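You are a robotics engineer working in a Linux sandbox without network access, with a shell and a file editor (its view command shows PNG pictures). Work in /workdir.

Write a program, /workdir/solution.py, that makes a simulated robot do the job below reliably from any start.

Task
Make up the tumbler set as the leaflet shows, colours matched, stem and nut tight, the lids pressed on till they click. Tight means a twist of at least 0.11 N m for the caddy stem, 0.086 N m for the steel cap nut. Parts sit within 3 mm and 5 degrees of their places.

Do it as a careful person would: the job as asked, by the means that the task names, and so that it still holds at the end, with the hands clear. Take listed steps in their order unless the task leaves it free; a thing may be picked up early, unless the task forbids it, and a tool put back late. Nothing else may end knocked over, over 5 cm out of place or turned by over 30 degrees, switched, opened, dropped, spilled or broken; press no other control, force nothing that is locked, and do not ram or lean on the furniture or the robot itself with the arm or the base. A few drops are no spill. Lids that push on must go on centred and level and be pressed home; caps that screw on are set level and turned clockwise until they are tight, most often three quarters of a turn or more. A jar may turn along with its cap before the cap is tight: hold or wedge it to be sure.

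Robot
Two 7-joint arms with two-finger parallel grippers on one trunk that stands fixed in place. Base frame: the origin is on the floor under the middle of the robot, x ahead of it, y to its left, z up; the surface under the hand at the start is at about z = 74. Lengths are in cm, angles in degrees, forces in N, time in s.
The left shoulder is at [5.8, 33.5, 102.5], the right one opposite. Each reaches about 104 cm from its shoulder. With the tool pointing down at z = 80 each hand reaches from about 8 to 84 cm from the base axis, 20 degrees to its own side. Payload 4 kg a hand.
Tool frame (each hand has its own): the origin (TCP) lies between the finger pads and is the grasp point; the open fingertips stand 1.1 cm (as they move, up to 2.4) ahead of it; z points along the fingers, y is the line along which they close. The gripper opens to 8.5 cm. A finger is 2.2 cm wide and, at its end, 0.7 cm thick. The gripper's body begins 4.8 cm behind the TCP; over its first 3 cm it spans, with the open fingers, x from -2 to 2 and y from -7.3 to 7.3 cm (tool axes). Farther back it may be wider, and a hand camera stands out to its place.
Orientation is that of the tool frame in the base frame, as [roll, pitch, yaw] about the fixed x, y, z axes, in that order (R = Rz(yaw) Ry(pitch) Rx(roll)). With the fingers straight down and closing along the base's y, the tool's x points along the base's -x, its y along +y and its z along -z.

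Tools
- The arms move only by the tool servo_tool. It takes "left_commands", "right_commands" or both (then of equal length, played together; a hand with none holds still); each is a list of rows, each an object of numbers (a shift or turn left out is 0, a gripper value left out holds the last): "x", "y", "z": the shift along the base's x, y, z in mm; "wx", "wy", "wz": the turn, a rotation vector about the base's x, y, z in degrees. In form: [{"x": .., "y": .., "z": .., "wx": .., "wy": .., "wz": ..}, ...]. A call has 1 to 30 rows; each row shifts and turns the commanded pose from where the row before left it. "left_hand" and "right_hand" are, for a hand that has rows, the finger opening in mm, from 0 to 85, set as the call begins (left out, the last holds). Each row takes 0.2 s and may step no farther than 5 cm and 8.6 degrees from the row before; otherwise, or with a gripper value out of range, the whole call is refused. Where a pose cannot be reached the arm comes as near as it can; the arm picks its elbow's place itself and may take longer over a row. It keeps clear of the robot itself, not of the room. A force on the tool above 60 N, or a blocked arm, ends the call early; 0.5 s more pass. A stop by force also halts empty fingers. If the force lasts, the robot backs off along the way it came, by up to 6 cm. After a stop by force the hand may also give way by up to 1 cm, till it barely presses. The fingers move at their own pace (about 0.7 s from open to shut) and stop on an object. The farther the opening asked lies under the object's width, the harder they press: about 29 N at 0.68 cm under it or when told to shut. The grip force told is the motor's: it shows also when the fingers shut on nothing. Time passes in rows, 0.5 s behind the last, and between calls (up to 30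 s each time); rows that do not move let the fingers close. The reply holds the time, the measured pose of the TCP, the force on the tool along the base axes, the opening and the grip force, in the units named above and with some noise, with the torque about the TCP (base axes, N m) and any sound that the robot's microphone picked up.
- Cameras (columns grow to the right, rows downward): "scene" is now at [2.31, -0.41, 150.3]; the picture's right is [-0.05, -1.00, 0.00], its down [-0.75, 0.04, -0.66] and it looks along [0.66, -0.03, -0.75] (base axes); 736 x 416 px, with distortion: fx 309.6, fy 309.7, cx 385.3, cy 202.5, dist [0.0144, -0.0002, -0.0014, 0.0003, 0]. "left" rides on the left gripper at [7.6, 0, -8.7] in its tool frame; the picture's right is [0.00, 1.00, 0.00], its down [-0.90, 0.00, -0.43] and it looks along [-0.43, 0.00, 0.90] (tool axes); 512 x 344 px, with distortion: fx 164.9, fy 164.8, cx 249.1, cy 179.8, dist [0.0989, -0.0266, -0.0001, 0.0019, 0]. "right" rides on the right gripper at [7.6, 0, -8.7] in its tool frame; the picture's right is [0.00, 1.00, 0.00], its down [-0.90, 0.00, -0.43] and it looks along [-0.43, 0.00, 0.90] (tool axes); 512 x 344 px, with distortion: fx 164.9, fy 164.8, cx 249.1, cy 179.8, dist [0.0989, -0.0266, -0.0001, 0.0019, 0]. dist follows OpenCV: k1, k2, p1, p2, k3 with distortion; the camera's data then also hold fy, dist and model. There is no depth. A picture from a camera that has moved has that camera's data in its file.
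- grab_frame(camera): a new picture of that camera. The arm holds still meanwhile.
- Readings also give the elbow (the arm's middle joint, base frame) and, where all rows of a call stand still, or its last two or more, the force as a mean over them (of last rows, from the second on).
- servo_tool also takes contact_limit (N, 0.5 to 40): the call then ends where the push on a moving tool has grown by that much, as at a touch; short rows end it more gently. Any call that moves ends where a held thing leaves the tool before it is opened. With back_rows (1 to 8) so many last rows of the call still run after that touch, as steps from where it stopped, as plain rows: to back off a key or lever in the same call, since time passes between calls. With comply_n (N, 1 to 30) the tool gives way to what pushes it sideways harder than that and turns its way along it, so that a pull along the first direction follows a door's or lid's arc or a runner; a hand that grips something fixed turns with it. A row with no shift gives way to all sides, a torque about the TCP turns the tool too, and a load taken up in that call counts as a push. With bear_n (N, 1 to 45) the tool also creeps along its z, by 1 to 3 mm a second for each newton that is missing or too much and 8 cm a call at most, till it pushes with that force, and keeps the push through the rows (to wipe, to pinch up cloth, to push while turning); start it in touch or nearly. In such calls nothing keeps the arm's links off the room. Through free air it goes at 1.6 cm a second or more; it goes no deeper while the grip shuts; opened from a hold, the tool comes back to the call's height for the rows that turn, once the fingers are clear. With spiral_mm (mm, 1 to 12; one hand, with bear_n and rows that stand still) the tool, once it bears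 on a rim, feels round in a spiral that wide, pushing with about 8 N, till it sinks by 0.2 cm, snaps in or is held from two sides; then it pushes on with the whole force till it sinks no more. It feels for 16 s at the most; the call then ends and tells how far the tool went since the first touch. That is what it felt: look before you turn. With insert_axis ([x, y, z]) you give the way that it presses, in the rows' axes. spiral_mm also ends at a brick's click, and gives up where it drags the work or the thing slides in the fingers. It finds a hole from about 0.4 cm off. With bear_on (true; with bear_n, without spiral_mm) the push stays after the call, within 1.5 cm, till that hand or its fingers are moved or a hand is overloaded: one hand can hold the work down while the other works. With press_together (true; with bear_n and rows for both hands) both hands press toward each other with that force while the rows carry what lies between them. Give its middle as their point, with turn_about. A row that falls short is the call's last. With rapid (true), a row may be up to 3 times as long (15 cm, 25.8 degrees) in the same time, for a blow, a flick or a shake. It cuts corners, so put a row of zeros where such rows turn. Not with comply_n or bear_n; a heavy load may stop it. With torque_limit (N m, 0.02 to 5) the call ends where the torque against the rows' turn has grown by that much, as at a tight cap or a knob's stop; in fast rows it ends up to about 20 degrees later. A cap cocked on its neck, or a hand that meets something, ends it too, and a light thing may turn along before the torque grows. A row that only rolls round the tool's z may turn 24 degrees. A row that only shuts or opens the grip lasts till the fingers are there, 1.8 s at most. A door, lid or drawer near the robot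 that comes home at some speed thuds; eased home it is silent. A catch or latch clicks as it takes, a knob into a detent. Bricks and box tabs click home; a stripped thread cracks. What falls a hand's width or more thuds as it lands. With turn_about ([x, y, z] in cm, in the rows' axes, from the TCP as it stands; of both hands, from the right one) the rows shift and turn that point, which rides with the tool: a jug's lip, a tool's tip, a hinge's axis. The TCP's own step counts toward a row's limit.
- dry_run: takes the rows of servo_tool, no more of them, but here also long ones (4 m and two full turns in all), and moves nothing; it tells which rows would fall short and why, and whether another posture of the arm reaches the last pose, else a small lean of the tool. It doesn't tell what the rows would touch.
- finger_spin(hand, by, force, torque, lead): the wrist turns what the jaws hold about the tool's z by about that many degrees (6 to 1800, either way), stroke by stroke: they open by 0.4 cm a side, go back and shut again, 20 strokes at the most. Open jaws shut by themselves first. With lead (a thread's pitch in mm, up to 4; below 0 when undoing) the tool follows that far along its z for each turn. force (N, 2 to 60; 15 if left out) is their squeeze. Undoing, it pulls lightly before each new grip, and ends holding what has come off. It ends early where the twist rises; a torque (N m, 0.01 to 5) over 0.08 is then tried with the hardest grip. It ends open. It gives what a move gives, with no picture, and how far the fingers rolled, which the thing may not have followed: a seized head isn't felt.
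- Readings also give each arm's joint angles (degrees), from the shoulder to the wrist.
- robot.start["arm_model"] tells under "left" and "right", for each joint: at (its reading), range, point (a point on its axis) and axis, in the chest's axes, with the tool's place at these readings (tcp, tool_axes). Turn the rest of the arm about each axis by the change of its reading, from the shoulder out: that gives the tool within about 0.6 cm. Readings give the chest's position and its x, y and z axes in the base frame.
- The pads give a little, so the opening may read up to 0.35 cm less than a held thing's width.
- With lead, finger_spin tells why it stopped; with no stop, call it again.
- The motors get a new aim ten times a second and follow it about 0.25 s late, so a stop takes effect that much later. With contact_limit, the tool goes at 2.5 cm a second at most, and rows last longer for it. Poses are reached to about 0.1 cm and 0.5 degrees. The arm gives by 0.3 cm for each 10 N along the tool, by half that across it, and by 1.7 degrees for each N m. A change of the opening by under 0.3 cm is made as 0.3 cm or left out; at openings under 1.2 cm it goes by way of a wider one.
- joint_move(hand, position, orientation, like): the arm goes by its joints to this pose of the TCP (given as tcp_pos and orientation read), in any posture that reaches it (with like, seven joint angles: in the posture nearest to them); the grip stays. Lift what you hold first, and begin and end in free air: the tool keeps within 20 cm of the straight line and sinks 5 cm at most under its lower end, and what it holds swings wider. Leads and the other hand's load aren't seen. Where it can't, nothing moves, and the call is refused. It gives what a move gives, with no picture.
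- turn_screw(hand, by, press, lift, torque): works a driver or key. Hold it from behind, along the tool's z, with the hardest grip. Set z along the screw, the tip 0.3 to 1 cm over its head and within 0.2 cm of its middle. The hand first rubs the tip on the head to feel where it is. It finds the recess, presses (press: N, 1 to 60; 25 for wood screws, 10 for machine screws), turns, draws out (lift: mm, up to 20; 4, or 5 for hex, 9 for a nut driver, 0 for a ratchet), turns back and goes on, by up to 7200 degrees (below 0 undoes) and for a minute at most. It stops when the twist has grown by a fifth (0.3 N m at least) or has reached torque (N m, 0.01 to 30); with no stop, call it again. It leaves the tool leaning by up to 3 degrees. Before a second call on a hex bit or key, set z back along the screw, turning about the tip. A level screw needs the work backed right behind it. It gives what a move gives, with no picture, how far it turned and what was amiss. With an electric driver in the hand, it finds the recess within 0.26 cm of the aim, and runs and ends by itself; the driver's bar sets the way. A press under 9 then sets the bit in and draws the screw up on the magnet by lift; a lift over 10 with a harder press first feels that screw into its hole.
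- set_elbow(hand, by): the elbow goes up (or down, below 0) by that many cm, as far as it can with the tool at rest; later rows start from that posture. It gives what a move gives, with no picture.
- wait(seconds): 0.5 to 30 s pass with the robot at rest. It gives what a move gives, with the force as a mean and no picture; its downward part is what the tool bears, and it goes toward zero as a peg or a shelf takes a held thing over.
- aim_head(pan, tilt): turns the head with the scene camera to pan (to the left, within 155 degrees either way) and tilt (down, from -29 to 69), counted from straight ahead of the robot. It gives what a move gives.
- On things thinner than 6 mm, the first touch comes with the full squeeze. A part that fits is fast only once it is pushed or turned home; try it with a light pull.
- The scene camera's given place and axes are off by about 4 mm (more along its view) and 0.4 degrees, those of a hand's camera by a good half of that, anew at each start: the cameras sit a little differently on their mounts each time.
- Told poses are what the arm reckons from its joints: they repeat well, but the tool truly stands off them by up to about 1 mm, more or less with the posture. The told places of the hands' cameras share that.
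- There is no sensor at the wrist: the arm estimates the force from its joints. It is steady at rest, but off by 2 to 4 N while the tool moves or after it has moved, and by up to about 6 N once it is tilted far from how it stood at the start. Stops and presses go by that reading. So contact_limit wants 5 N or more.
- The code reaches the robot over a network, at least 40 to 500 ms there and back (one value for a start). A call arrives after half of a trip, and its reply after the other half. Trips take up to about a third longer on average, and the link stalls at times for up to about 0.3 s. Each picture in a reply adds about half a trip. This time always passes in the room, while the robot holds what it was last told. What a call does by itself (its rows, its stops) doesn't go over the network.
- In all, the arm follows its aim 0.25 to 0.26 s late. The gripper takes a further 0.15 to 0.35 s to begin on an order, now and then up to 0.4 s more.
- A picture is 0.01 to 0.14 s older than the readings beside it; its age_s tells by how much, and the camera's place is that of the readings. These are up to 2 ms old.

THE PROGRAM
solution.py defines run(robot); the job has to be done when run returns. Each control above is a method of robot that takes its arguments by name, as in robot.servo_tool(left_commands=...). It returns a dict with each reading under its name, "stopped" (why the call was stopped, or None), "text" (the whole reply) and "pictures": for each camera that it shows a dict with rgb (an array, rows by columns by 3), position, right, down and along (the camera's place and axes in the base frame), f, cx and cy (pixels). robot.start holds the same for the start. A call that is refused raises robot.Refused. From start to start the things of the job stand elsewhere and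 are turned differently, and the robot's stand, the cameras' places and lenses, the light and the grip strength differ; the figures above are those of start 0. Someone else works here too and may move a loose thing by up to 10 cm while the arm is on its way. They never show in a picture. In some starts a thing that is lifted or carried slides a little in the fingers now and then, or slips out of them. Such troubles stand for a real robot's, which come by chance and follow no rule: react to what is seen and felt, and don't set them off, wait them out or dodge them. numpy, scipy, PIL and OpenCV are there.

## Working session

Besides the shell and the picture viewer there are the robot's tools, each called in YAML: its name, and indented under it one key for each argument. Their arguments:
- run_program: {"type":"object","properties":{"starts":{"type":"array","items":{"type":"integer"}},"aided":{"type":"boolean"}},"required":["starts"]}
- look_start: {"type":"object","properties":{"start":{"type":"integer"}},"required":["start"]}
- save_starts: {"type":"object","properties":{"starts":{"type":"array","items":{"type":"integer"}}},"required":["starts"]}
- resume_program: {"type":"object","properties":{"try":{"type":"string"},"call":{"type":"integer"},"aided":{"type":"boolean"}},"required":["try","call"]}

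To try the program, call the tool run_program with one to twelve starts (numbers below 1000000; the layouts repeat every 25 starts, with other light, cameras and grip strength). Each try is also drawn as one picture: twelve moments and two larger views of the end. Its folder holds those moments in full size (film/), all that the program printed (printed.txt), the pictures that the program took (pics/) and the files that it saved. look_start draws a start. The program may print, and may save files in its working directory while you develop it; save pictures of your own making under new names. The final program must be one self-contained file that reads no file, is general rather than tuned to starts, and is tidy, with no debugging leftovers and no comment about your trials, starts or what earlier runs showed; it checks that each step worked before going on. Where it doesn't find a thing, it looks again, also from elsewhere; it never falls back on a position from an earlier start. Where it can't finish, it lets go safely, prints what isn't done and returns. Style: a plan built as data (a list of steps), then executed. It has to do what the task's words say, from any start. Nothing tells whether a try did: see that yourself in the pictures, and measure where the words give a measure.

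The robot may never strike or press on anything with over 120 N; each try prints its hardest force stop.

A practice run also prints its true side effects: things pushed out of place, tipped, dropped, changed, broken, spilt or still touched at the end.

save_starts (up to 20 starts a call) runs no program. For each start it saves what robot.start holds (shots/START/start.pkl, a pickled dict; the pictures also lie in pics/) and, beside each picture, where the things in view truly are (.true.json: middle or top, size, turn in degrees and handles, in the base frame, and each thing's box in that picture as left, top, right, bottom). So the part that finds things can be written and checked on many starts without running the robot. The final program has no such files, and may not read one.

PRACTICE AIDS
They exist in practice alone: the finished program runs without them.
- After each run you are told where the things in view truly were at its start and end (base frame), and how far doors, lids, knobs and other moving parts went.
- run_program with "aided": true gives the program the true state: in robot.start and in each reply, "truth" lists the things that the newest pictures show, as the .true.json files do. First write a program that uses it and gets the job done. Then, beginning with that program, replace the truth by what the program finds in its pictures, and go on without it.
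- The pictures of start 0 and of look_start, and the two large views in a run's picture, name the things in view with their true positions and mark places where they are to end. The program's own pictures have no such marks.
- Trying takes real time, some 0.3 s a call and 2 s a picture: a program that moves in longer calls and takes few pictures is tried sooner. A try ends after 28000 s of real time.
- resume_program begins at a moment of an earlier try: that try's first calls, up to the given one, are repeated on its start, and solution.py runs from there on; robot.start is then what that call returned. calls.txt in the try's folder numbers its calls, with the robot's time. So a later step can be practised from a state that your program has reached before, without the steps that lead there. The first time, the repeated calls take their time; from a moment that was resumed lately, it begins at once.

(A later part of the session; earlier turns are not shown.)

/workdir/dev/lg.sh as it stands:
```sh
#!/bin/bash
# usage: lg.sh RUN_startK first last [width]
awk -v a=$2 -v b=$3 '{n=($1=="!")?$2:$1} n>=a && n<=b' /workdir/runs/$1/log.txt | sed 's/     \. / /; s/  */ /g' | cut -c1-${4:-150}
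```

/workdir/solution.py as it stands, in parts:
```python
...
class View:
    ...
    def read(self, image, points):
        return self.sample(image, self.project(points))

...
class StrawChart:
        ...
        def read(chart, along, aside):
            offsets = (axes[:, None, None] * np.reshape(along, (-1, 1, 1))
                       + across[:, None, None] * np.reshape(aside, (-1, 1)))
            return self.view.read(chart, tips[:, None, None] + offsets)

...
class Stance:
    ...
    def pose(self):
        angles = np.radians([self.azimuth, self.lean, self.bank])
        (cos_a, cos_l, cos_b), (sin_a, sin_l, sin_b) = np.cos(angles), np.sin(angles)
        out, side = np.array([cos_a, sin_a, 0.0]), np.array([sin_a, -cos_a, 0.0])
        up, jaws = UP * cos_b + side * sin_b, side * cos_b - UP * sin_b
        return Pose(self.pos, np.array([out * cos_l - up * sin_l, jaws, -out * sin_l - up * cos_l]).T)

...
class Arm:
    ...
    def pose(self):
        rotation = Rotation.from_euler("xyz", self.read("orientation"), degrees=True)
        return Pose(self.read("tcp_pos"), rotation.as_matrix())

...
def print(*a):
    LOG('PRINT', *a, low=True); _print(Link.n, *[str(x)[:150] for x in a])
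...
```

run_program:
  starts: [39,46]

```text
start 39: the program ran to its end; ended at 451 s after 246 calls; force stops 3, the hardest at 132 N; side effects: none; picture: runs/051_start39/film.png
truly, at the start (base frame, cm): tumbler caddy middle [67.6, -10.0, 75.6], turned -90.0 degrees; teal silicone boot middle [60.9, 23.5, 75.9], turned -90.0 degrees; teal tumbler middle [68.4, 15.5, 79.3], turned -90.0 degrees; steel straw middle [74.9, -28.6, 81.7], turned -94.0 degrees; orange silicone boot middle [53.1, 28.7, 75.9], turned -118.0 degrees; orange tumbler middle [83.5, 15.4, 78.7], turned 101.0 degrees; steel straw middle [74.6, -33.8, 81.7], turned -94.0 degrees; green silicone boot middle [60.9, 12.5, 75.9], turned -90.0 degrees; green tumbler middle [67.1, 26.3, 79.3], turned -79.0 degrees; steel straw middle [74.2, -38.9, 81.7], turned -94.0 degrees; purple silicone boot middle [53.9, 11.7, 75.9], turned 112.0 degrees; purple tumbler middle [76.1, 26.5, 79.3], turned -90.0 degrees; steel straw middle [73.9, -44.1, 81.7], turned -94.0 degrees; round caddy grip middle [67.0, -49.3, 75.5], turned 7.0 degrees; teal tumbler lid middle [64.2, -41.1, 75.4], turned -86.0 degrees; orange tumbler lid middle [61.8, -29.2, 75.4], turned -94.0 degrees
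truly, at the end (base frame, cm): tumbler caddy middle [58.1, -10.0, 75.6], turned -90.0 degrees; teal silicone boot middle [60.9, 23.5, 75.9], turned -90.0 degrees; teal tumbler middle [68.4, 15.5, 79.3], turned -90.0 degrees; steel straw middle [74.8, -29.1, 81.7], turned -94.0 degrees; orange silicone boot middle [53.1, 28.7, 75.9], turned -118.0 degrees; orange tumbler middle [83.5, 15.4, 78.7], turned 101.0 degrees; steel straw middle [74.4, -34.3, 81.7], turned -94.0 degrees; green silicone boot middle [60.9, 12.5, 75.9], turned -90.0 degrees; green tumbler middle [67.1, 26.3, 79.3], turned -79.0 degrees; steel straw middle [74.0, -39.5, 81.7], turned -64.0 degrees; purple silicone boot middle [53.9, 11.7, 75.9], turned 112.0 degrees; purple tumbler middle [76.1, 26.5, 79.3], turned -90.0 degrees; steel straw middle [73.6, -44.6, 81.7], turned -94.0 degrees; round caddy grip middle [58.0, -10.0, 92.0], turned 51.0 degrees; teal tumbler lid middle [64.0, -41.4, 75.4], turned -87.0 degrees; orange tumbler lid middle [61.8, -29.5, 75.4], turned -94.0 degrees
235 set the cap nut on: the right hand did not get through: out of reach
237 set the cap nut on: the right hand did not get through: stopped in row 2 (right hand): the force on the tool passed its limit at 65 N (the readings ar
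239 set the cap nut on: the right hand did not get through: out of reach
241 set the cap nut on: the right hand did not get through: stopped in row 2 (right hand): the force on the tool passed its limit at 68 N (the readings ar
243 set the cap nut on: the right hand did not get through: out of reach
245 set the cap nut on: the right hand did not get through: stopped in row 2 (right hand): the force on the tool passed its limit at 132 N (the readings a
246 Not done: set the cap nut on; screw the cap nut tight; put the far left boot in; put the far right boot in; put the near right boot in; put the near left boot i

start 46: the program ran to its end; ended at 2049 s after 1106 calls; force stops 0; side effects: none; picture: runs/051_start46/film.png
truly, at the start (base frame, cm): tumbler caddy middle [67.6, 5.0, 75.6], turned -90.0 degrees; teal silicone boot middle [61.7, 40.7, 75.9], turned -162.0 degrees; teal tumbler middle [68.4, 30.5, 79.3], turned -90.0 degrees; steel straw middle [76.0, -11.9, 81.7], turned -95.0 degrees; orange silicone boot middle [52.1, 34.4, 75.9], turned 92.0 degrees; orange tumbler middle [76.1, 30.5, 79.3], turned -90.0 degrees; steel straw middle [75.5, -17.1, 81.7], turned -95.0 degrees; green silicone boot middle [60.9, 27.5, 75.9], turned -90.0 degrees; green tumbler middle [53.4, 45.1, 79.3], turned -24.0 degrees; steel straw middle [75.1, -22.3, 81.7], turned -95.0 degrees; purple silicone boot middle [53.3, 25.9, 75.9], turned 133.0 degrees; purple tumbler middle [74.9, 42.7, 79.3], turned -31.0 degrees; steel straw middle [74.6, -27.5, 81.7], turned -95.0 degrees; round caddy grip middle [64.5, -41.1, 74.9], turned -41.0 degrees; teal tumbler lid middle [65.0, -31.7, 75.4], turned 104.0 degrees; orange tumbler lid middle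 [62.9, -12.3, 75.4], turned -95.0 degrees
truly, at the end (base frame, cm): tumbler caddy middle [58.0, 5.0, 75.6], turned -90.0 degrees; teal silicone boot middle [53.6, 9.4, 76.5], turned 109.0 degrees; teal tumbler middle [51.9, 24.7, 77.0], turned 127.0 degrees; steel straw middle [76.0, -11.9, 81.7], turned -95.0 degrees; orange silicone boot middle [53.6, 0.6, 76.5], turned 29.0 degrees; orange tumbler middle [53.6, 0.6, 80.3], turned -130.0 degrees; steel straw middle [75.5, -17.1, 81.7], turned -95.0 degrees; green silicone boot middle [62.4, 0.5, 76.5], turned -77.0 degrees; green tumbler middle [62.4, 0.5, 80.3], turned -34.0 degrees; steel straw middle [75.1, -22.3, 81.7], turned -95.0 degrees; purple silicone boot middle [62.4, 9.3, 76.5], turned 129.0 degrees; purple tumbler middle [62.5, 9.3, 80.3], turned 38.0 degrees; steel straw middle [74.6, -27.5, 81.7], turned -95.0 degrees; round caddy grip middle [57.9, 5.0, 92.0], turned -4.0 degrees; teal tumbler lid middle [65.0, -31.7, 75.4], turned 104.0 degrees; orange tumbler lid middle [62.9, -12.3, 75.4], turned -95.0 degrees
729 put the far left tumbler in: the purple boot has left its seat
805 put the far left tumbler in: the purple boot has left its seat
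956 put the near left tumbler in: the teal tumbler is not to be found
980 put the near left tumbler in: the teal tumbler is not to be found
1017 put the near left tumbler in: the teal tumbler is not to be found
1042 put the near left tumbler in: the teal tumbler is not to be found
1078 put the near left tumbler in: the teal tumbler is not to be found
1103 put the near left tumbler in: the teal tumbler is not to be found
1106 Not done: put the near left tumbler in; put the far left lid in; press the far left lid till it clicks; put the far right lid in; press the far right lid till i
```

```bash
cd /workdir; bash dev/lg.sh 051_start39 228 246 330
```

```text
 228 410 servo r [58.17, -10.0, 96.82] F [-1.7, 0.3, -0.5] w 4.41 41.9 
 229 412 servo r {'contact_limit': 6} [58.1, -10.08, 95.48] F [-1.1, -0.8, -1.2] w 4.41 41.8 
 230 415 servo r {'contact_limit': 6} [58.12, -10.1, 93.54] F [-1.4, -0.2, 1.0] w 4.41 41.9 stopped in row 6 (right hand): touch
 230 415 lower grip -0.06
 231 416 servo r {'right_hand': 62.0} [58.12, -10.1, 93.54] F [-1.6, 0.1, 0.2] w 6.15 0.1 
 232 418 servo r [58.05, -10.07, 96.54] F [-1.2, 0.0, -1.3] w 6.15 0.0 
 233 418 fitted grip [-0.02 -0.04 -0.04] 0.1 0.89 88
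 233 418 CHECKPOINT 04
 233 418 STEP 4 set the cap nut on cpu 15
 234 422 servo r {'right_hand': 85.0} [58.04, -10.07, 96.53] F [-1.7, 0.0, -1.5] w 8.53 0.2 
 234 422 route right [[58, -10, 97, 140, -1, 0], [72, -40, 92, 110, 0, 0], [71, -40, 81, 110, 0, 0]]
 235 426 servo r [71.6, -39.64, 84.14] F [-1.1, 1.6, 32.5] w 8.64 3.6 
! 235 426 PRINT set the cap nut on: the right hand did not get through: out of reach
 236 429 servo r {'right_hand': 85.0} [71.6, -39.58, 84.15] F [-0.8, 2.2, 32.1] w 8.64 3.2 
 236 429 route right [[72, -40, 84, 110, 1, -3], [71, -40, 81, 110, 0, 0]]
! 237 430 servo r [71.92, -39.48, 84.2] F [-3.7, 1.0, 3.0] w 8.55 0.9 stops so far: 1, the hardest at 65 N|stopped in row 2 (right hand): the force on the tool passed its limit at 65 N (the readings are from after the stop); the commanded p
! 237 430 PRINT set the cap nut on: the right hand did not get through: stopped in row 2 (right hand): the force on the tool passed its limit at 65 N (the readings are from after the stop); the commanded pose is now the measured one
! 238 433 servo r {'right_hand': 85.0} [71.91, -39.59, 84.22] F [-2.9, -0.4, 3.7] w 8.53 0.8 stops so far: 1, the hardest at 65 N
 238 433 route right [[72, -39, 84, 110, 1, -4], [71, -40, 81, 110, 0, 0]]
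! 239 434 servo r [71.61, -39.64, 84.14] F [-0.4, 1.4, 37.2] w 8.64 2.4 stops so far: 1, the hardest at 65 N
! 239 434 PRINT set the cap nut on: the right hand did not get through: out of reach
! 240 437 servo r {'right_hand': 85.0} [71.59, -39.69, 84.13] F [-0.5, 1.1, 36.9] w 8.64 3.3 stops so far: 1, the hardest at 65 N
 240 437 route right [[72, -40, 84, 110, 1, -3], [71, -40, 81, 110, 0, 0]]
! 241 439 servo r [72.0, -39.56, 84.21] F [-3.4, -1.5, 3.2] w 8.55 1.2 stops so far: 2, the hardest at 68 N|stopped in row 2 (right hand): the force on the tool passed its limit at 68 N (the readings are from after the stop); the commanded p
! 241 439 PRINT set the cap nut on: the right hand did not get through: stopped in row 2 (right hand): the force on the tool passed its limit at 68 N (the readings are from after the stop); the commanded pose is now the measured one
! 242 442 servo r {'right_hand': 85.0} [72.0, -39.61, 84.26] F [-1.5, -1.1, 5.2] w 8.53 0.1 stops so far: 2, the hardest at 68 N
 242 442 route right [[72, -40, 84, 110, 1, -4], [71, -40, 81, 110, 0, 0]]
! 243 443 servo r [71.66, -39.54, 84.15] F [0.3, 0.3, 35.2] w 8.64 3.0 stops so far: 2, the hardest at 68 N
! 243 443 PRINT set the cap nut on: the right hand did not get through: out of reach
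! 244 446 servo r {'right_hand': 85.0} [71.65, -39.54, 84.15] F [0.1, 0.4, 34.8] w 8.64 4.0 stops so far: 2, the hardest at 68 N
 244 446 route right [[72, -40, 84, 110, 1, -3], [71, -40, 81, 110, 0, 0]]
! 245 447 servo r [71.73, -39.17, 83.41] F [-2.8, -0.7, 4.2] w 8.64 3.2 stops so far: 3, the hardest at 132 N|stopped in row 2 (right hand): the force on the tool passed its limit at 132 N (the readings are from after the stop); the commanded
! 245 447 PRINT set the cap nut on: the right hand did not get through: stopped in row 2 (right hand): the force on the tool passed its limit at 132 N (the readings are from after the stop); the commanded pose is now the measured one
 245 447 CHECKPOINT 26
 245 447 STEP 26 take the hands away cpu 26
! 246 451 servo r [41.91, -52.08, 103.72] F [-1.7, -0.8, -0.9] w 8.53 0.0 stops so far: 3, the hardest at 132 N
! 246 451 PRINT Not done: set the cap nut on; screw the cap nut tight; put the far left boot in; put the far right boot in; put the near right boot in; put the near left boot in; put the far left tumbler in; put the far right tumbler in; put the near right tumbler in; put the near left tumbler in; put the far left lid in; press 
```

```bash
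cd /workdir; grep -v "    \. " runs/051_start46/log.txt | grep -v "route\|CHECKP\| caddy " | awk '{n=($1=="!")?$2:$1} n>=540 && n<=960' | sed 's/  */ /g' | cut -c1-130 | head -130
```

```text
 550 955 turned 1709 -0.0 -0.1 -0.02 1.99 42.9
 552 958 turned 1799 0.03 -0.0 -0.03 1.99 42.7
 554 961 turned 1889 0.03 -0.1 -0.1 1.99 42.9
 557 965 stroke nut 1889 None
 568 984 turned 1979 0.01 0.0 -0.11 1.91 42.9
 570 986 turned 2030 0.02 -0.0 -0.04 1.91 42.9
 572 987 turned 2046 0.02 0.0 -0.12 1.91 42.4
 574 989 turned 2062 0.02 0.1 -0.1 1.91 42.9
 576 990 turned 2078 0.03 0.1 -0.14 1.91 42.8
 578 991 turned 2094 0.04 0.0 -0.12 1.91 42.7
 580 992 turned 2111 0.03 -0.0 0.06 1.91 43.0
 582 994 turned 2126 0.03 -0.1 -0.14 1.91 43.0
 584 995 turned 2142 0.03 -0.1 -0.13 1.91 43.3
 586 996 turned 2158 0.02 -0.0 0.11 1.91 42.7
 589 1000 stroke nut 2158 None
 601 1018 turned 2174 0.11 0.0 -0.08 1.91 43.0
! 604 1022 stroke nut 2174 grip
 615 1033 turned 2189 0.01 0.0 0.26 1.95 42.4
 617 1035 turned 2206 0.09 0.1 0.08 1.99 42.7
 619 1036 turned 2222 0.21 0.0 0.3 1.91 42.8
! 622 1040 stroke nut 2222 grip
 623 1041 STEP 6 put the far left boot in cpu 70
 631 1060 sight purple boot [-0.02 -0.05 -0.02] 0.5 0.9
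! 636 1069 grip purple boot left [53.7 26.33 78.12 53.33 24.46 -0.1 ] 3.2 38.5
 637 1069 load purple boot 0.62 117 [ 0.14 -0.01 0.03] 1.14
 637 1069 far 0.59 115 [ 0.08 -0.01 0.09] 0.83
 641 1077 load purple boot 0.71 116 [-0. -0.02 0.01] 0.49
 641 1077 far 0.72 116 [-0.03 -0.02 0.04] 0.53
 643 1082 lower purple boot 0.05
 646 1084 fitted purple boot [-0. -0.09 -0.07] 0.2 0.83 118
 646 1084 STEP 7 put the far right boot in cpu 72
 650 1095 sight green boot [ 0.05 -0.03 0. ] 0.0 0.89
 656 1105 grip green boot left [ 60.62 26.97 78.15 -120. 24. 0. ] 3.2 42.9
 657 1105 load green boot 0.49 115 [ 0.21 -0.02 0. ] 0.09
 662 1119 load green boot 0.61 115 [-0.03 0.01 0.01] 0.41
 662 1119 far 0.51 106 [-0.16 -0. 0.15] 1.92
! 666 1126 push on green boot 0.73 12
 667 1128 lower green boot 0.01
 671 1132 fitted green boot [-0.02 -0.05 -0.03] 0.2 0.83 118
 671 1132 STEP 8 put the near right boot in cpu 77
 675 1143 sight orange boot [ 0.03 -0.05 -0. ] 0.0 0.83
 680 1152 grip orange boot left [ 52.67 34.1 78.15 -24.47 24. -0. ] 3.24 41.0
 681 1152 load orange boot 0.6 118 [ 0.25 -0. 0. ] 0.14
 685 1164 load orange boot 0.71 116 [-0.05 -0.01 0.06] 0.13
 685 1164 far 0.71 112 [-0.14 -0.01 0.13] 0.43
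 689 1172 lower orange boot 0.18
 692 1174 fitted orange boot [-0.02 -0.04 -0.02] 0.2 0.88 118
 692 1174 STEP 9 put the near left boot in cpu 81
 696 1184 sight teal boot [-0.02 0.06 -0. ] 0.2 0.79
! 701 1193 grip teal boot left [ 61.68 40.07 78.15 -92.38 24.2 -0.12] 3.24 41.9
 702 1193 load teal boot 0.61 132 [0.02 0. 0.08] 0.37
 702 1193 far 0.19 75 [-0.31 -0. 0.89] 15.17
 706 1204 load teal boot 0.79 132 [ 0.02 -0.03 -0.01] 0.48
 706 1204 far 0.78 132 [ 0.04 -0.03 -0.02] 0.51
 710 1211 lower teal boot 0.11
 713 1214 fitted teal boot [-0.01 0.05 -0. ] 0.1 0.77 118
 713 1214 STEP 10 put the far left tumbler in cpu 83
 719 1230 sight purple tumbler [ 0.14 0.09 -0.02] 0.5 0.81
! 724 1238 grip purple tumbler left [ 74.78 42.87 83.52 126.83 18.13 -0.51] 4.21 42.2
 725 1238 load purple tumbler 0.75 89 [ 0.05 -0.06 -0.03] 0.44
 725 1238 far 0.57 92 [ 0.81 0.03 -0.32] 1.61
 729 1249 load purple tumbler 0.88 88 [-0.16 -0.07 0.02] 1.0
 729 1249 far 0.86 88 [-0.17 -0.07 0.03] 1.0
! 729 1249 base purple boot 0.24
! 729 1249 PRINT put the far left tumbler in: the purple boot has left its seat
 737 1275 load purple tumbler 0.82 88 [ 0.14 0.01 -0.02] 1.0
 737 1275 far 0.81 89 [ 0.19 0.01 -0.08] 0.9
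! 737 1275 put down purple tumbler [ 54. -19.01 74.6 ] 0 [ 53.72 -18.71 83.56 150. 18.21 0. ]
 752 1308 any [62.05 9.48 76.55] [ 0.28 -0.94 -0.18] 0.34 191
 752 1308 any [62.28 9.69 76.18] [-0.64 0.75 -0.18] 0.37 206
 752 1308 any [62.39 9.12 76.07] [ 0.47 -0.88 0. ] 0.35 176
 752 1308 any [62.1 9.89 76.25] [-0.66 0.75 -0.05] 0.36 247
 752 1308 any [62.29 9.35 76.15] [ 0.79 -0.6 0.12] 0.4 237
 752 1308 any [62.14 9.35 76.43] [-0.74 0.65 -0.2 ] 0.37 222
 752 1308 any [62.46 9.36 76.48] [-0. -0.01 1. ] 0.81 346
! 752 1308 study purple boot [62.43 9.38 75.2 ] [62.46 9.36 76.5 ] [-0. -0. 1.] 0.79 346 3
! 752 1308 ends 0.31 3
! 756 1319 sight purple tumbler [0. 0. 0.] 0.0 0
 784 1375 any [ 53.81 -18.88 80.06] [-0.01 0. -1. ] 0.74 267
 784 1375 any [ 53.81 -18.88 79.43] [ 0.01 -0. 1. ] 0.83 392
 784 1375 any [ 53.69 -18.79 79.33] [ 0.12 -0.04 0.99] 0.41 393
 784 1375 any [ 53.72 -18.81 79.64] [-0.09 0.04 -1. ] 0.62 269
 784 1375 any [ 53.71 -19.48 79.41] [-0.03 -0.17 0.98] 0.42 393
 784 1375 any [ 53.78 -19.05 78.85] [-0.03 0.18 -0.98] 0.45 269
 784 1375 any [ 54.08 -18.9 79.47] [-0.04 0. 1. ] 0.61 392
! 784 1375 study purple tumbler [ 54.8 -18.4 75.25] [ 53.84 -18.91 79.35] [ 0. -0. 1.] 0.77 393 3
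! 784 1375 ends 0.34 3
 794 1400 sight purple tumbler [ 0.04 -0.04 -0.03] 0.7 0.83
! 799 1408 grip purple tumbler left [ 54.06 -18.69 83.51 74.17 18.29 0.68] 4.17 42.2
 800 1408 load purple tumbler 0.77 87 [-0.02 0. 0.09] 0.54
 800 1408 far 0.8 84 [-0.03 0.01 0.25] 1.11
 805 1422 load purple tumbler 0.88 86 [-0.08 0.03 -0.03] 0.61
 805 1422 far 0.9 87 [-0.05 0.03 -0.1 ] 0.91
! 805 1422 base purple boot 0.2
! 805 1422 PRINT put the far left tumbler in: the purple boot has left its seat
 813 1446 load purple tumbler 0.92 87 [ 0.15 -0.01 -0.03] 0.75
 813 1446 far 0.93 87 [ 0.2 -0.01 -0.11] 0.49
! 813 1446 put down purple tumbler [ 54. -19.02 74.6 ] 0 [ 53.68 -18.86 83.47 150. 18.62 0. ]
 829 1480 any [62.42 9.73 76.31] [-0.54 0.82 -0.21] 0.41 216
 829 1480 any [62.03 9.34 76.27] [ 0.55 -0.83 0.08] 0.34 196
 829 1480 any [62.63 9.21 76.24] [ 0.43 -0.9 -0.12] 0.38 184
 829 1480 any [62.21 9.73 76.36] [-0.76 0.65 0.01] 0.35 249
 829 1480 any [62.55 9.21 76.2 ] [ 0.45 -0.89 0.05] 0.37 183
 829 1480 any [62.07 9.46 76.48] [-0.75 0.65 -0.12] 0.37 229
 829 1480 any [62.48 9.38 76.5 ] [-0.01 -0.02 1. ] 0.77 346
! 829 1480 study purple boot [62.42 9.38 75.2 ] [62.47 9.37 76.5 ] [-0. -0. 1.] 0.77 346 3
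! 829 1480 ends 0.3 3
! 833 1491 sight purple tumbler [0. 0. 0.] 0.0 0
 860 1546 any [ 53.87 -18.88 80.08] [-0.01 0.01 -1. ] 0.78 267
 860 1546 any [ 53.88 -18.9 79.47] [ 0.01 -0. 1. ] 0.85 392
 860 1546 any [ 53.89 -19.13 79.59] [0.08 0.08 0.99] 0.4 392
 860 1546 any [ 53.59 -18.75 79.7 ] [-0.12 0.05 -0.99] 0.55 268
 860 1546 any [ 53.89 -19.17 79.72] [ 0.01 -0.13 0.99] 0.4 393
 860 1546 any [ 53.84 -19.08 79.05] [-0.03 0.15 -0.99] 0.46 269
 860 1546 any [ 54. -18.89 79.47] [-0.02 -0. 1. ] 0.72 392
! 860 1546 study purple tumbler [ 54.8 -18.4 75.25] [ 53.88 -18.9 79.47] [ 0.01 -0. 1. ] 0.85 392 3
! 860 1546 ends 0.34 3
 868 1568 sight purple tumbler [ 0.17 -0.03 -0.04] 0.5 0.83
! 874 1579 grip purple tumbler left [ 54.11 -18.61 83.61 79.32 18.46 0.18] 4.13 42.4
 875 1579 load purple tumbler 0.8 86 [ 0.07 -0.03 0.14] 1.13
 875 1579 far 0.79 86 [ 0.05 -0.03 0.16] 1.17
 880 1592 load purple tumbler 0.78 87 [-0.15 0.03 -0. ] 0.94
! 880 1592 far 0.93 90 [-0.07 0.02 -0.27] 2.25
! 880 1592 base purple boot 0.32
 880 1592 fitted purple boot [-0.01 0.02 -0.01] 0.1 0.75 60
 883 1598 lower purple tumbler 0.19
 886 1601 fitted purple tumbler [ 0.08 -0.16 -0.06] 0.1 0.9 93
 886 1601 STEP 11 put the far right tumbler in cpu 117
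 891 1612 sight green tumbler [ 0.01 -0.06 0.01] 0.3 0.85
! 897 1622 grip green tumbler left [ 53.4 44.91 83.48 -80.1 9.78 0.21] 4.13 42.8
```

```bash
cd /workdir; export OMP_NUM_THREADS=1; cat dev/lib.py | head -40; cat > /tmp/ck.py <<'E'
import sys, os, numpy as np
os.chdir('/tmp'); g={}
exec(open('/workdir/solution.py').read(), g)
for p in sys.argv[1:]:
    job=g['undump']('/workdir/runs/'+p); b=job.bench if hasattr(job,'bench') else job['bench']
    print(p)
    for q in b.parts:
        if q.kind in ('straw','nut','stem') or os.environ.get('ALL'): print('  ',q.name, None if q.pose is None else q.pose.pos, q.last_seen, q.studied)
    print('  ', {k:(t.pos,round(t.yaw,1)) for k,t in b.trays.items()}, [ (f.kind,f.pose.pos) for f in getattr(b,'fixtures',[])])
E
python /tmp/ck.py 051_start39/ck_01.pkl 051_start39/ck_04.pkl; grep -v "    \. " runs/051_start39/log.txt | grep -v "route\|CHECKP\| caddy \|turned" | head -40 | sed 's/  */ /g' | cut -c1-170; sed -n 1,132p src/50_bench.py | grep -v " LOG("
```

```text
import glob, json, pickle, sys, time
import numpy as np
from PIL import Image, ImageDraw
exec(''.join(open(f).read() for f in sorted(glob.glob('/workdir/src/[0-8]*.py'))),globals())
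def LOG(*a,low=False):
    if VERBOSE[0]: print(*a)
VERBOSE=[0]
np.set_printoptions(precision=2,suppress=True,linewidth=170)
def pic(f):
    if f.endswith('.pkl'): return pickle.load(open(f,'rb'))
    p=json.load(open(f[:-4]+'.json')); p['rgb']=np.array(Image.open(f).convert('RGB')); return p
NOM=Pose(np.array([7.58,0,-8.7]),np.array([[0,1,0],[-0.9028,0,-0.43],[-0.43,0,0.9028]]).T)
def handview(f,mount=None,width=8.5):
    p=pic(f); v=View(p,mount); v.hand=(v.told@NOM.inverse(),width); return v
def truth(s):
    th={}
    for c in ['scene','left','right']:
        for t in json.load(open(f'/workdir/shots/{s%25}/pics/000_{c}.true.json'))['things']:
            th[(t['name'],tuple(t['centre']))]=t
    out={}
    for (n,c),t in th.items():
        w=n.split(); k={'tumbler caddy':'caddy','steel straw':'straw','round caddy grip':'grip'}.get(n) or w[0]+' '+w[-1]
        out.setdefault(k,[]).append(np.array([c[0],c[1],t['foot_top_z'][0],t['yaw']]))
    return out
def draw(view,items,scale=3,box=None):
    im=Image.fromarray(view.image.astype(np.uint8)); im=im.resize((im.width*scale,im.height*scale),Image.BICUBIC); d=ImageDraw.Draw(im); allp=[]
    for thing,pose,others in items:
        _,px,_=view.edges(thing,pose,others); allp.append(px)
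        for u,v in (px+.5)*scale: d.rectangle([u-.5,v-.5,u+.5,v+.5],fill=(255,0,0))
    if isinstance(box,str):
        a=np.concatenate(allp)
        if not len(a): return im
        box=np.r_[a.min(0)-12,a.max(0)+12]
    return im.crop(tuple(int(b*scale) for b in box)) if box is not None else im
def sheet(ims,out,cols,cell=None):
    if cell: 
        ims=[m.resize((max(1,int(m.width*min(cell/m.width,cell/m.height))),max(1,int(m.height*min(cell/m.width,cell/m.height)))),Image.LANCZOS) for m in ims]
    w=max(m.width for m in ims);h=max(m.height for m in ims); W=Image.new('RGB',(w*cols,h*((len(ims)+cols-1)//cols)))
    for i,m in enumerate(ims): W.paste(m,((i%cols)*w,(i//cols)*h))
    W.save(out)
051_start39/ck_01.pkl
   stem [ 73.65 -50.08  74.6 ] None False
   straw [ 74.63 -33.76  74.6 ] None False
   straw [ 74.92 -28.5   74.6 ] None False
   straw [ 87.99 -58.9   74.  ] None False
   straw [ 82.79 -55.3   74.  ] None False
   nut [ 70.8 -39.6  74.6] None False
   {'left': (array([64.4 , 18.8 , 75.25]), 0.0), 'right': (array([ 63.6 , -38.8 ,  75.25]), -3.0)} []
051_start39/ck_04.pkl
   stem [ 58.12 -10.05  76.1 ] [58.27 -9.99 87.72] False
   straw [ 74.63 -33.76  74.6 ] None False
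   straw [ 74.92 -28.5   74.6 ] None False
   straw [ 87.99 -58.9   74.  ] None False
   straw [ 82.79 -55.3   74.  ] None False
   nut [ 70.8 -39.6  74.6] None False
   {'left': (array([64.4 , 18.8 , 75.25]), 0.0), 'right': (array([ 63.6 , -38.8 ,  75.25]), -3.0)} []
 17 32 calibrate right [ 0.79 -0.5 0. ] 1.0
 46 90 calibrate left [-0.07 0.01 -0.08] 1.0
 49 98 missing []
 49 98 STEP 1 set the stem on its stud cpu 7
 54 110 sight stem [-0.09 0.03 0. ] 0.0 0.9
 60 121 grip stem right [ 73.44 -50. 88.84 155.64 8. -0. ] 1.8 41.6
 61 121 load stem 0.88 91 [-0.04 0.01 -0. ] 0.1
 65 132 load stem 0.87 91 [ 0.11 -0.01 0.05] 0.15
 65 132 far 0.91 86 [ 0.41 -0.02 0.54] 2.86
 67 137 lower stem 0.02
 70 140 fitted stem [ 0.06 0.05 -0.06] 0.2 0.89 158
 70 140 STEP 2 screw the stem tight cpu 9
 87 166 stroke stem 270 None
 104 198 stroke stem 539 None
 123 233 stroke stem 809 None
 142 268 stroke stem 1079 None
 162 304 stroke stem 1346 None
! 192 344 stroke stem 1490 grip
! 208 366 stroke stem 1537 grip
 209 368 STEP 3 slide the grip on cpu 11
 214 380 sight grip [-0.03 0. -0. ] 0.0 0.98
 220 392 grip grip right [ 67.02 -49.36 77.08 96.09 0. 0. ] 4.41 41.9
 221 392 load grip 0.85 68 [ 0.06 -0.01 0. ] 0.16
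 225 404 load grip 0.85 68 [0.02 0. 0. ] 0.82
 225 404 far 0.88 69 [ 0.06 0. -0.03] 1.73
 230 415 lower grip -0.06
 233 418 fitted grip [-0.02 -0.04 -0.04] 0.1 0.89 88
 233 418 STEP 4 set the cap nut on cpu 15
! 235 426 PRINT set the cap nut on: the right hand did not get through: out of reach
! 237 430 PRINT set the cap nut on: the right hand did not get through: stopped in row 2 (right hand): the force on the tool passed its limit at 65 N (the readings are fr
! 239 434 PRINT set the cap nut on: the right hand did not get through: out of reach
! 241 439 PRINT set the cap nut on: the right hand did not get through: stopped in row 2 (right hand): the force on the tool passed its limit at 68 N (the readings are fr
! 243 443 PRINT set the cap nut on: the right hand did not get through: out of reach
! 245 447 PRINT set the cap nut on: the right hand did not get through: stopped in row 2 (right hand): the force on the tool passed its limit at 132 N (the readings are f
 245 447 STEP 26 take the hands away cpu 26
! 246 451 PRINT Not done: set the cap nut on; screw the cap nut tight; put the far left boot in; put the far right boot in; put the near right boot in; put the near left 


# ----------------------------------------------------------------------------------------------
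# What is known of the table
# ----------------------------------------------------------------------------------------------

class Bench:
    """The caddy, the trays and the parts, where they were last seen; a part that is not found has no pose."""

    def __init__(self):
        self.caddy, self.trays = Caddy(None), {}
        self.parts = [Part(kind, colour) for kind in ("tumbler", "boot", "lid") for colour in COLOURS]
        self.parts += [Part("stem", "wood"), Part("grip", "brown")] + [Part("holder", "wood") for _ in COLOURS]
        self.parts += [Part("straw", "steel") for _ in COLOURS] + [Part("nut", "steel"), Part("pin", "steel")]

    def of_kind(self, kind):
        return [part for part in self.parts if part.kind == kind]

    def part(self, kind, colour=None):
        return next(part for part in self.of_kind(kind) if colour in (None, part.colour))

    def things(self, *but):
        return [thing for thing in [self.caddy] + self.parts if thing.pose is not None and thing not in but]

    def loose(self, *but):
        """The parts that stand or lie about."""
        return self.things(self.caddy, *self.caddy.parts, *but)

    def lost(self):
        return [part for part in self.parts if part.pose is None and part.last_seen is not None]

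    def coloured(self):
        """Everything that accounts for some colour in a picture."""
        rims = [Band("wood", tray.place(square_outline(TRAY_HALF, 0.8)), TRAY_RIM - TABLE)
                for tray in self.trays.values()]
        return self.things() + self.caddy.bands + rims

    def room(self, *but):
        return Room(self.things(*but), list(self.trays.values()), self.caddy)

    def fill_stands(self):
        """As the kit comes, a straw stands in each holder and the stem on a pin."""
        for straw, holder in zip(self.of_kind("straw"), self.of_kind("holder")):
            straw.pose = holder.pose
        self.part("pin").pose = self.part("stem").pose

    def search(self, view):
        """Look anywhere in a view for the coloured parts that have not been seen yet."""
        unseen = [part for part in self.parts if part.pose is None and part.last_seen is None and part.colour in TINTS]
        spot_all(view, unseen, list(self.trays.values()), self.things())

    def glinting(self, view):
        """The pose in which the nut seems to stand, or None."""
        pose, score = spot(view, self.part("nut"), list(self.trays.values()), self.things())
        return pose if score > 0.8 else None

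    def patches(self, view, part):
        """The places that have much of the part's colour to spare, those near where it was last seen first."""
        places = grid(*WORK_AREA, [TRAY_RIM])
        chart = from_above(view, colour_chart(view, part, self.coloured()), TRAY_RIM + 0.5)
        amount = cv2.GaussianBlur(chart, (0, 0), 1.0 + part.shape.radius).ravel()
        amount *= (places[:, 0] < LEAFLET_FRONT) & (abs(places[:, 1] - self.caddy.pose.pos[1]) < TABLE_HALF - 5)
        if part.last_seen is not None:
            amount *= 1 - flat(places - part.last_seen) / 80
        while amount.max() > 0.25:
            place = places[amount.argmax()]
            amount[flat(places - place) < 3 + part.shape.height / 2] = 0
            yield place

    def likely_places(self, view, part):
        """Where a lost part may be, to judge by a view.

        Steel shows badly, so it is also sought under the place where it was last seen; the nut may only glint. The stem
        does not show on the caddy.
        """
        places = list(islice(self.patches(view, part), 2))
        if part.colour == "steel" and part.last_seen is not None:
            places.insert(0 if part.kind == "straw" else 1, np.r_[part.last_seen[:2], TRAY_RIM])
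        if part.kind == "nut" and (pose := self.glinting(view)):
            places.insert(1, np.r_[pose.pos[:2], TRAY_RIM])
        return places + [self.caddy.pose.pos] * (part.kind == "stem")

    def nut_places(self, near):
        """Where the nut may rest near a place: on the table or a flat part, or high up on the grip or its thread."""
        if near[2] > CADDY_TOP + 5:
            places = grid(steps(2.1, 0.15), steps(2.1, 0.15), [0]) + near
            places[flat(places - near) < 1.1] = near + UP * FITTINGS["nut"].proud
            return places
        places = grid(steps(3.6, 0.15), steps(3.6, 0.15), [0]) + near
        places[:, 2] = self.room().floor(places, 0.0)
        for other in self.loose():
            if other.kind in ("lid", "grip"):
                places[flat(places - other.middle) < other.shape.radius, 2] = other.middle[2] + other.shape.height / 2
        return places

    def measure_fallen(self, views, part, place, guess):
        """The best fit of a part that lies in any way near a place."""
        room = self.room()
        if part.kind == "straw":
            return measure_straw(views, part, place, guess, room)
        if part.kind == "nut":
            return measure_nut(views, part, self.nut_places(place), room.things)
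        poses = poses_by_colour(views, part, self.coloured(), place) + [guess]
        if part.kind == "stem" and flat(place - self.caddy.pose.pos) < CADDY_HALF:
            poses += poses_by_edges([view.without(self.caddy.bands[-1:]) for view in views], part, self.caddy.pose.pos)
        return at_rest(views, part, measure_anyhow(views, part, poses, room.things), room)

    def spot_near(self, view, part, within):
        """Where a standing part shows best near its place, how well, and the other things that count in the view."""
        others = [thing for thing in self.things(part) if flat(thing.pose.pos - part.pose.pos) > 1.0]
        return *spot(view, part, list(self.trays.values()), others, part.pose.pos, within), others

    def sighted(self, view, part, within=1.2, needed=0.55):
        """How well the outline of a standing part fits near its place, where it is then put; 0 if it does not show."""
        pose, score, others = self.spot_near(view, part, within)
        if not score > needed:
            return 0.0
        fit = measure([view], part, pose, others=others, search=0.6)
        part.pose = fit.pose if fit.good else pose
        return max(fit.support, 0.01)

    def note_moves(self, view, *but):
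        """Follow any coloured part that a view shows to have left its place; one near by that has gone is lost."""
        for part in self.loose(*but):
            if part.colour in TINTS and part.kind != "holder" and not part.studied:
                score = self.spot_near(view, part, 1.2)[1]
                if score < 0.2 and not self.sighted(view, part, 11.0, 0.8):
                    if part.colour in COLOURS and flat(part.pose.pos - view.eye) < 20:
                        part.lose()

    def caddy_sighted(self, view):
```

```bash
cd /workdir; sed -n 180,319p src/60_job.py | grep -v " LOG("; grep -n "^def \|^class " src/20_vision.py | awk -F'[:(]' '{printf "%s:%s; ", $1, $2}' | sed 's/def //g'; echo; sed -n '/^def spot(/,/^def [a-r,t-z]/p' src/20_vision.py | grep -v " LOG("; sed -n '/^def find_tray/,/^def [a-e,g-z]/p' src/20_vision.py | head -40
```

```text
    def park(self, arm):
        """Take a hand aside, out of the other's way and the scene camera's view, and into its usual posture."""
        def follow_route(goal):
            corners = self.bench.room(arm.load).route(arm.hand, Stance.of(arm.aim), goal)
            if corners:
                arm.sweep(corners)

        parked = Stance(np.array(PARKED) * [1, arm.chain.outward, 1], 180 + 45 * arm.chain.outward, 0)
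        if arm.flipped and arm.pose.pos[2] < 99:
            follow_route(replace(arm.stance, pos=np.r_[arm.pose.pos[:2] - [3, 0], PARKED[2]], lean=0, bank=0))
        elif not arm.flipped and np.linalg.norm(arm.pose.pos - parked.pos) > 3:
            follow_route(parked)
        if arm.flipped or np.linalg.norm(arm.pose.pos - parked.pos) > 3:
            if arm.pose.pos[2] < 99:
                raise Trouble(f"the {arm.side} hand finds no way aside")
            arm.swing_to(parked, PARKED_JOINTS)

    def set_jaws(self, arm, widths, stance):
        """Set an empty hand to the first of some openings for which there is room, both here and at a stance."""
        room = self.bench.room()
        for width in widths:
            if all(min(room.hand_gap(at, width)) > 0.25 for at in (arm.stance, stance)):
                return arm.jaws(width)

    def nearest_arm(self, place):
        return min(self.arms, key=lambda arm: flat(arm.pose.pos - place))

    def arm_for(self, place):
        """The arm that holds something, else the one on whose side a place is."""
        return min(self.arms, key=lambda arm: (not arm.load, flat(arm.chain.shoulder - place)))

    # -- looking over the table

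    def scene_view(self):
        for arm in self.arms:
            self.park(arm)
        return View(self.link.picture("scene"))

    def survey(self):
        """Take in the whole table from the head."""
        bench = self.bench = Bench()
        view = self.scene_view()
        caddy = find_caddy(view)
        if caddy is None:
            raise Trouble("the caddy is not to be seen")
        bench.caddy.pose = caddy.pose
        bench.caddy.colours = ring_colours(view, bench.caddy)
        for arm in self.arms:
            tray = find_tray(view, bench.caddy, arm.chain.outward)
            if tray:
                bench.trays[arm.side] = tray
        bench.search(view)
        bench.fill_stands()

    def calibrate(self, arm):
        """Find how the hand's camera sits on its mount, from several views of the caddy's rings."""
        caddy, views = self.bench.caddy, []
        inward = unit((arm.chain.shoulder - caddy.pose.pos) * [1, 1, 0])
        for height, swing, lean in CALIBRATION_VIEWS:
            self.go(arm, [Stance(caddy.pose.pos + back * inward + UP * height, 180 + arm.chain.outward * swing, lean)
                          for back in (2, 5, 8, 11)])
            views.append(arm.look())
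        fit = measure_mount(views, caddy)
        if fit.support < 0.8:
            raise Trouble("the caddy's rings are not where they were seen")
        arm.mount, arm.balance = views[0].told.inverse() @ views[0].pose, views[0].balance
        return Pose(np.r_[fit.pose.pos[:2], CADDY_TOP], turn(UP * fit.pose.yaw))

    def look_down(self, arm, y):
        """A view of the table from high above a place along it."""
        self.go(arm, [Stance(np.array([x, y + aside * arm.chain.outward, 100.0]), 180 + 15 * arm.chain.outward, 12)
                      for aside, x in grid([0, 8, 16], [63, 58, 53])])
        return arm.look()

    def look_over(self, arm):
        """Look down on an arm's side of the table and place what stands there."""
        bench = self.bench
        tray = bench.trays.get(arm.side)
        middle = tray.pos[1] if tray else bench.caddy.pose.pos[1] + 28 * arm.chain.outward
        view = self.look_down(arm, middle)
        tray = find_tray(view, bench.caddy, arm.chain.outward)
        if tray:
            bench.trays[arm.side] = tray
        for part in bench.loose():
            if part.kind not in ("straw", "pin") and not part.studied and abs(part.pose.pos[1] - middle) < 30:
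                bench.sighted(view, part, 1.8)
        bench.note_moves(view)
        bench.search(view)
        return view

    def get_bearings(self):
        """Find the kit, calibrate the hand cameras on it, and draw the caddy near."""
        left, right = self.arms
        self.survey()
        bench, pose = self.bench, self.calibrate(right)
        shift = pose.pos - bench.caddy.pose.pos
        for part in bench.loose():
            part.pose = part.pose.shifted(shift)
        bench.trays = {side: tray.shifted(shift) for side, tray in bench.trays.items()}
        bench.caddy.pose = pose
        view = self.look_over(right)
        bench.fill_stands()
        bench.part("nut").pose = bench.glinting(view)
        self.draw_caddy_near(right)
        self.calibrate(left)
        self.look_over(left)

    def check_caddy(self, arm):
        view = arm.look()
        if not self.bench.caddy_sighted(view):
            raise Trouble("the caddy is not where it was")
        return view

    def draw_caddy_near(self, arm):
        """Pinch the wood between the near wells and slide the caddy to where the hands reach over it upright."""
        caddy = self.bench.caddy

        def pinch():
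            return Stance.aimed(caddy.pose.place([-4.4, 0, -0.7]), tip_reach(4.1), 180 + caddy.pose.yaw, lean)

        if caddy.pose.pos[0] < WORKING_X + 1.5:
            return
        lean = 20 if caddy.parts else 0
        arm.jaws(5.3)
        self.go(arm, [pinch()], LIFT)
        self.check_caddy(arm)
        stance, shift = pinch(), np.array([WORKING_X - caddy.pose.pos[0], 0, 0])
        arm.settle(stance.raised(1.5), 0.15)
        arm.glide(stance, 0.5, contact_limit=8)
        arm.jaws(3.3)
        arm.glide(stance.shifted(shift), 0.8)
        arm.jaws(5.3)
        caddy.move_to(caddy.pose.shifted(shift))
        arm.settle(stance.shifted(shift).raised(5), 0.3)
        self.check_caddy(arm)

    # -- finding what has gone from its place

5:class View; 169:class Freedom; 185:class Fit; 196:best_match; 209:solve; 220:class Tracing; 241:measure; 254:measure_mount; 284:from_above; 289:find_square; 305:find_caddy; 319:ring_colours; 329:find_tray; 340:floor_at; 348:probes; 370:glint; 381:likeness; 405:spot; 426:spot_all; 443:colour_chart; 454:frames_along; 460:coloured_faces; 475:poses_by_colour; 513:poses_by_edges; 523:measure_near; 532:measure_anyhow; 544:resting_fits; 560:at_rest; 567:hole_shows; 579:shines; 586:measure_nut; 617:class StrawChart; 670:pooled; 676:likely_tips; 689:measure_straw; 718:between_pads; 725:measure_foot; 750:end_facing; 757:top_is_open; 770:colour_share; 
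def spot(view, part, trays, others, around=None, within=1.2):
    """The pose where the standing part shows best, anywhere or around a place, and its score (NaN if hidden)."""
    free = view.unexplained(others)
    if around is None:
        feet = grid(*WORK_AREA, [TABLE])
    else:
        near = steps(within, 0.2 if within < 3 else 0.3)
        feet = grid(near, near, [0]) + around
    feet[:, 2] = floor_at(feet, trays)
    if len(feet) > 1000 and part.colour in TINTS:
        tint = cv2.blur(view.tint(part.colour) * free, (5, 5))
        _, bottom, top = max(part.shape.sections)
        feet = feet[np.mean([view.read(tint, feet + UP * z) for z in np.linspace(bottom, top, 5)], axis=0) > 0.15]
    elif len(feet) <= 1000 and np.mean(np.isnan(likeness(view, part, feet[::7], free))) > 0.3:
        return None, math.nan
    scores = likeness(view, part, feet, free) if len(feet) else np.array([np.nan])
    if np.all(np.isnan(scores)):
        return None, math.nan
    return Pose(feet[np.nanargmax(scores)]), float(np.nanmax(scores))


def spot_all(view, parts, trays, others):
    """Find standing parts anywhere in a view, the clearest first; sets their poses and returns those found."""
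    found = []
    for needed in (0.85, 0.72, 0.55):
        for part in parts:
            if part not in found:
                pose, score = spot(view, part, trays, list(others) + found)
                if score > needed:
                    part.pose = pose
                    found.append(part)
    return found


# ----------------------------------------------------------------------------------------------
# Finding things that lie in any way
# ----------------------------------------------------------------------------------------------

def colour_chart(view, part, others):
def find_tray(view, caddy, outward):
    """The pose of the tray to the left (1) or right (-1) of the caddy, known by its thin wooden rim, or None."""
    red, _, blue = (view.smooth / view.balance).transpose(2, 0, 1)
    warmth = from_above(view, (red - blue) / (red + blue + 20), TRAY_RIM)
    lines = np.clip(cv2.morphologyEx(warmth, cv2.MORPH_TOPHAT, np.ones((5, 5))) / 0.1, 0, 1)
    lines *= from_above(view, view.unexplained([caddy]), TRAY_RIM) * (outward * (WORK_AREA[1] - caddy.pose.pos[1]) > 0)
    outside = np.concatenate([square_outline(TRAY_HALF + gap, 0.2) for gap in (-1.4, 1.4)])
    pose, score = find_square(lines.astype(np.float32), square_outline(TRAY_HALF, 0.2), outside, TRAY_RIM, steps(20, 1))
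    return pose if score > 0.25 else None


def floor_at(places, trays):
    """The height of the tray or table under each place."""
    heights = np.full(len(places), TABLE)
    for tray in trays:
        heights[np.all(abs(tray.local(places)[:, :2]) < TRAY_HALF, axis=1)] = TRAY_FLOOR
    return heights


def probes(kind):
```

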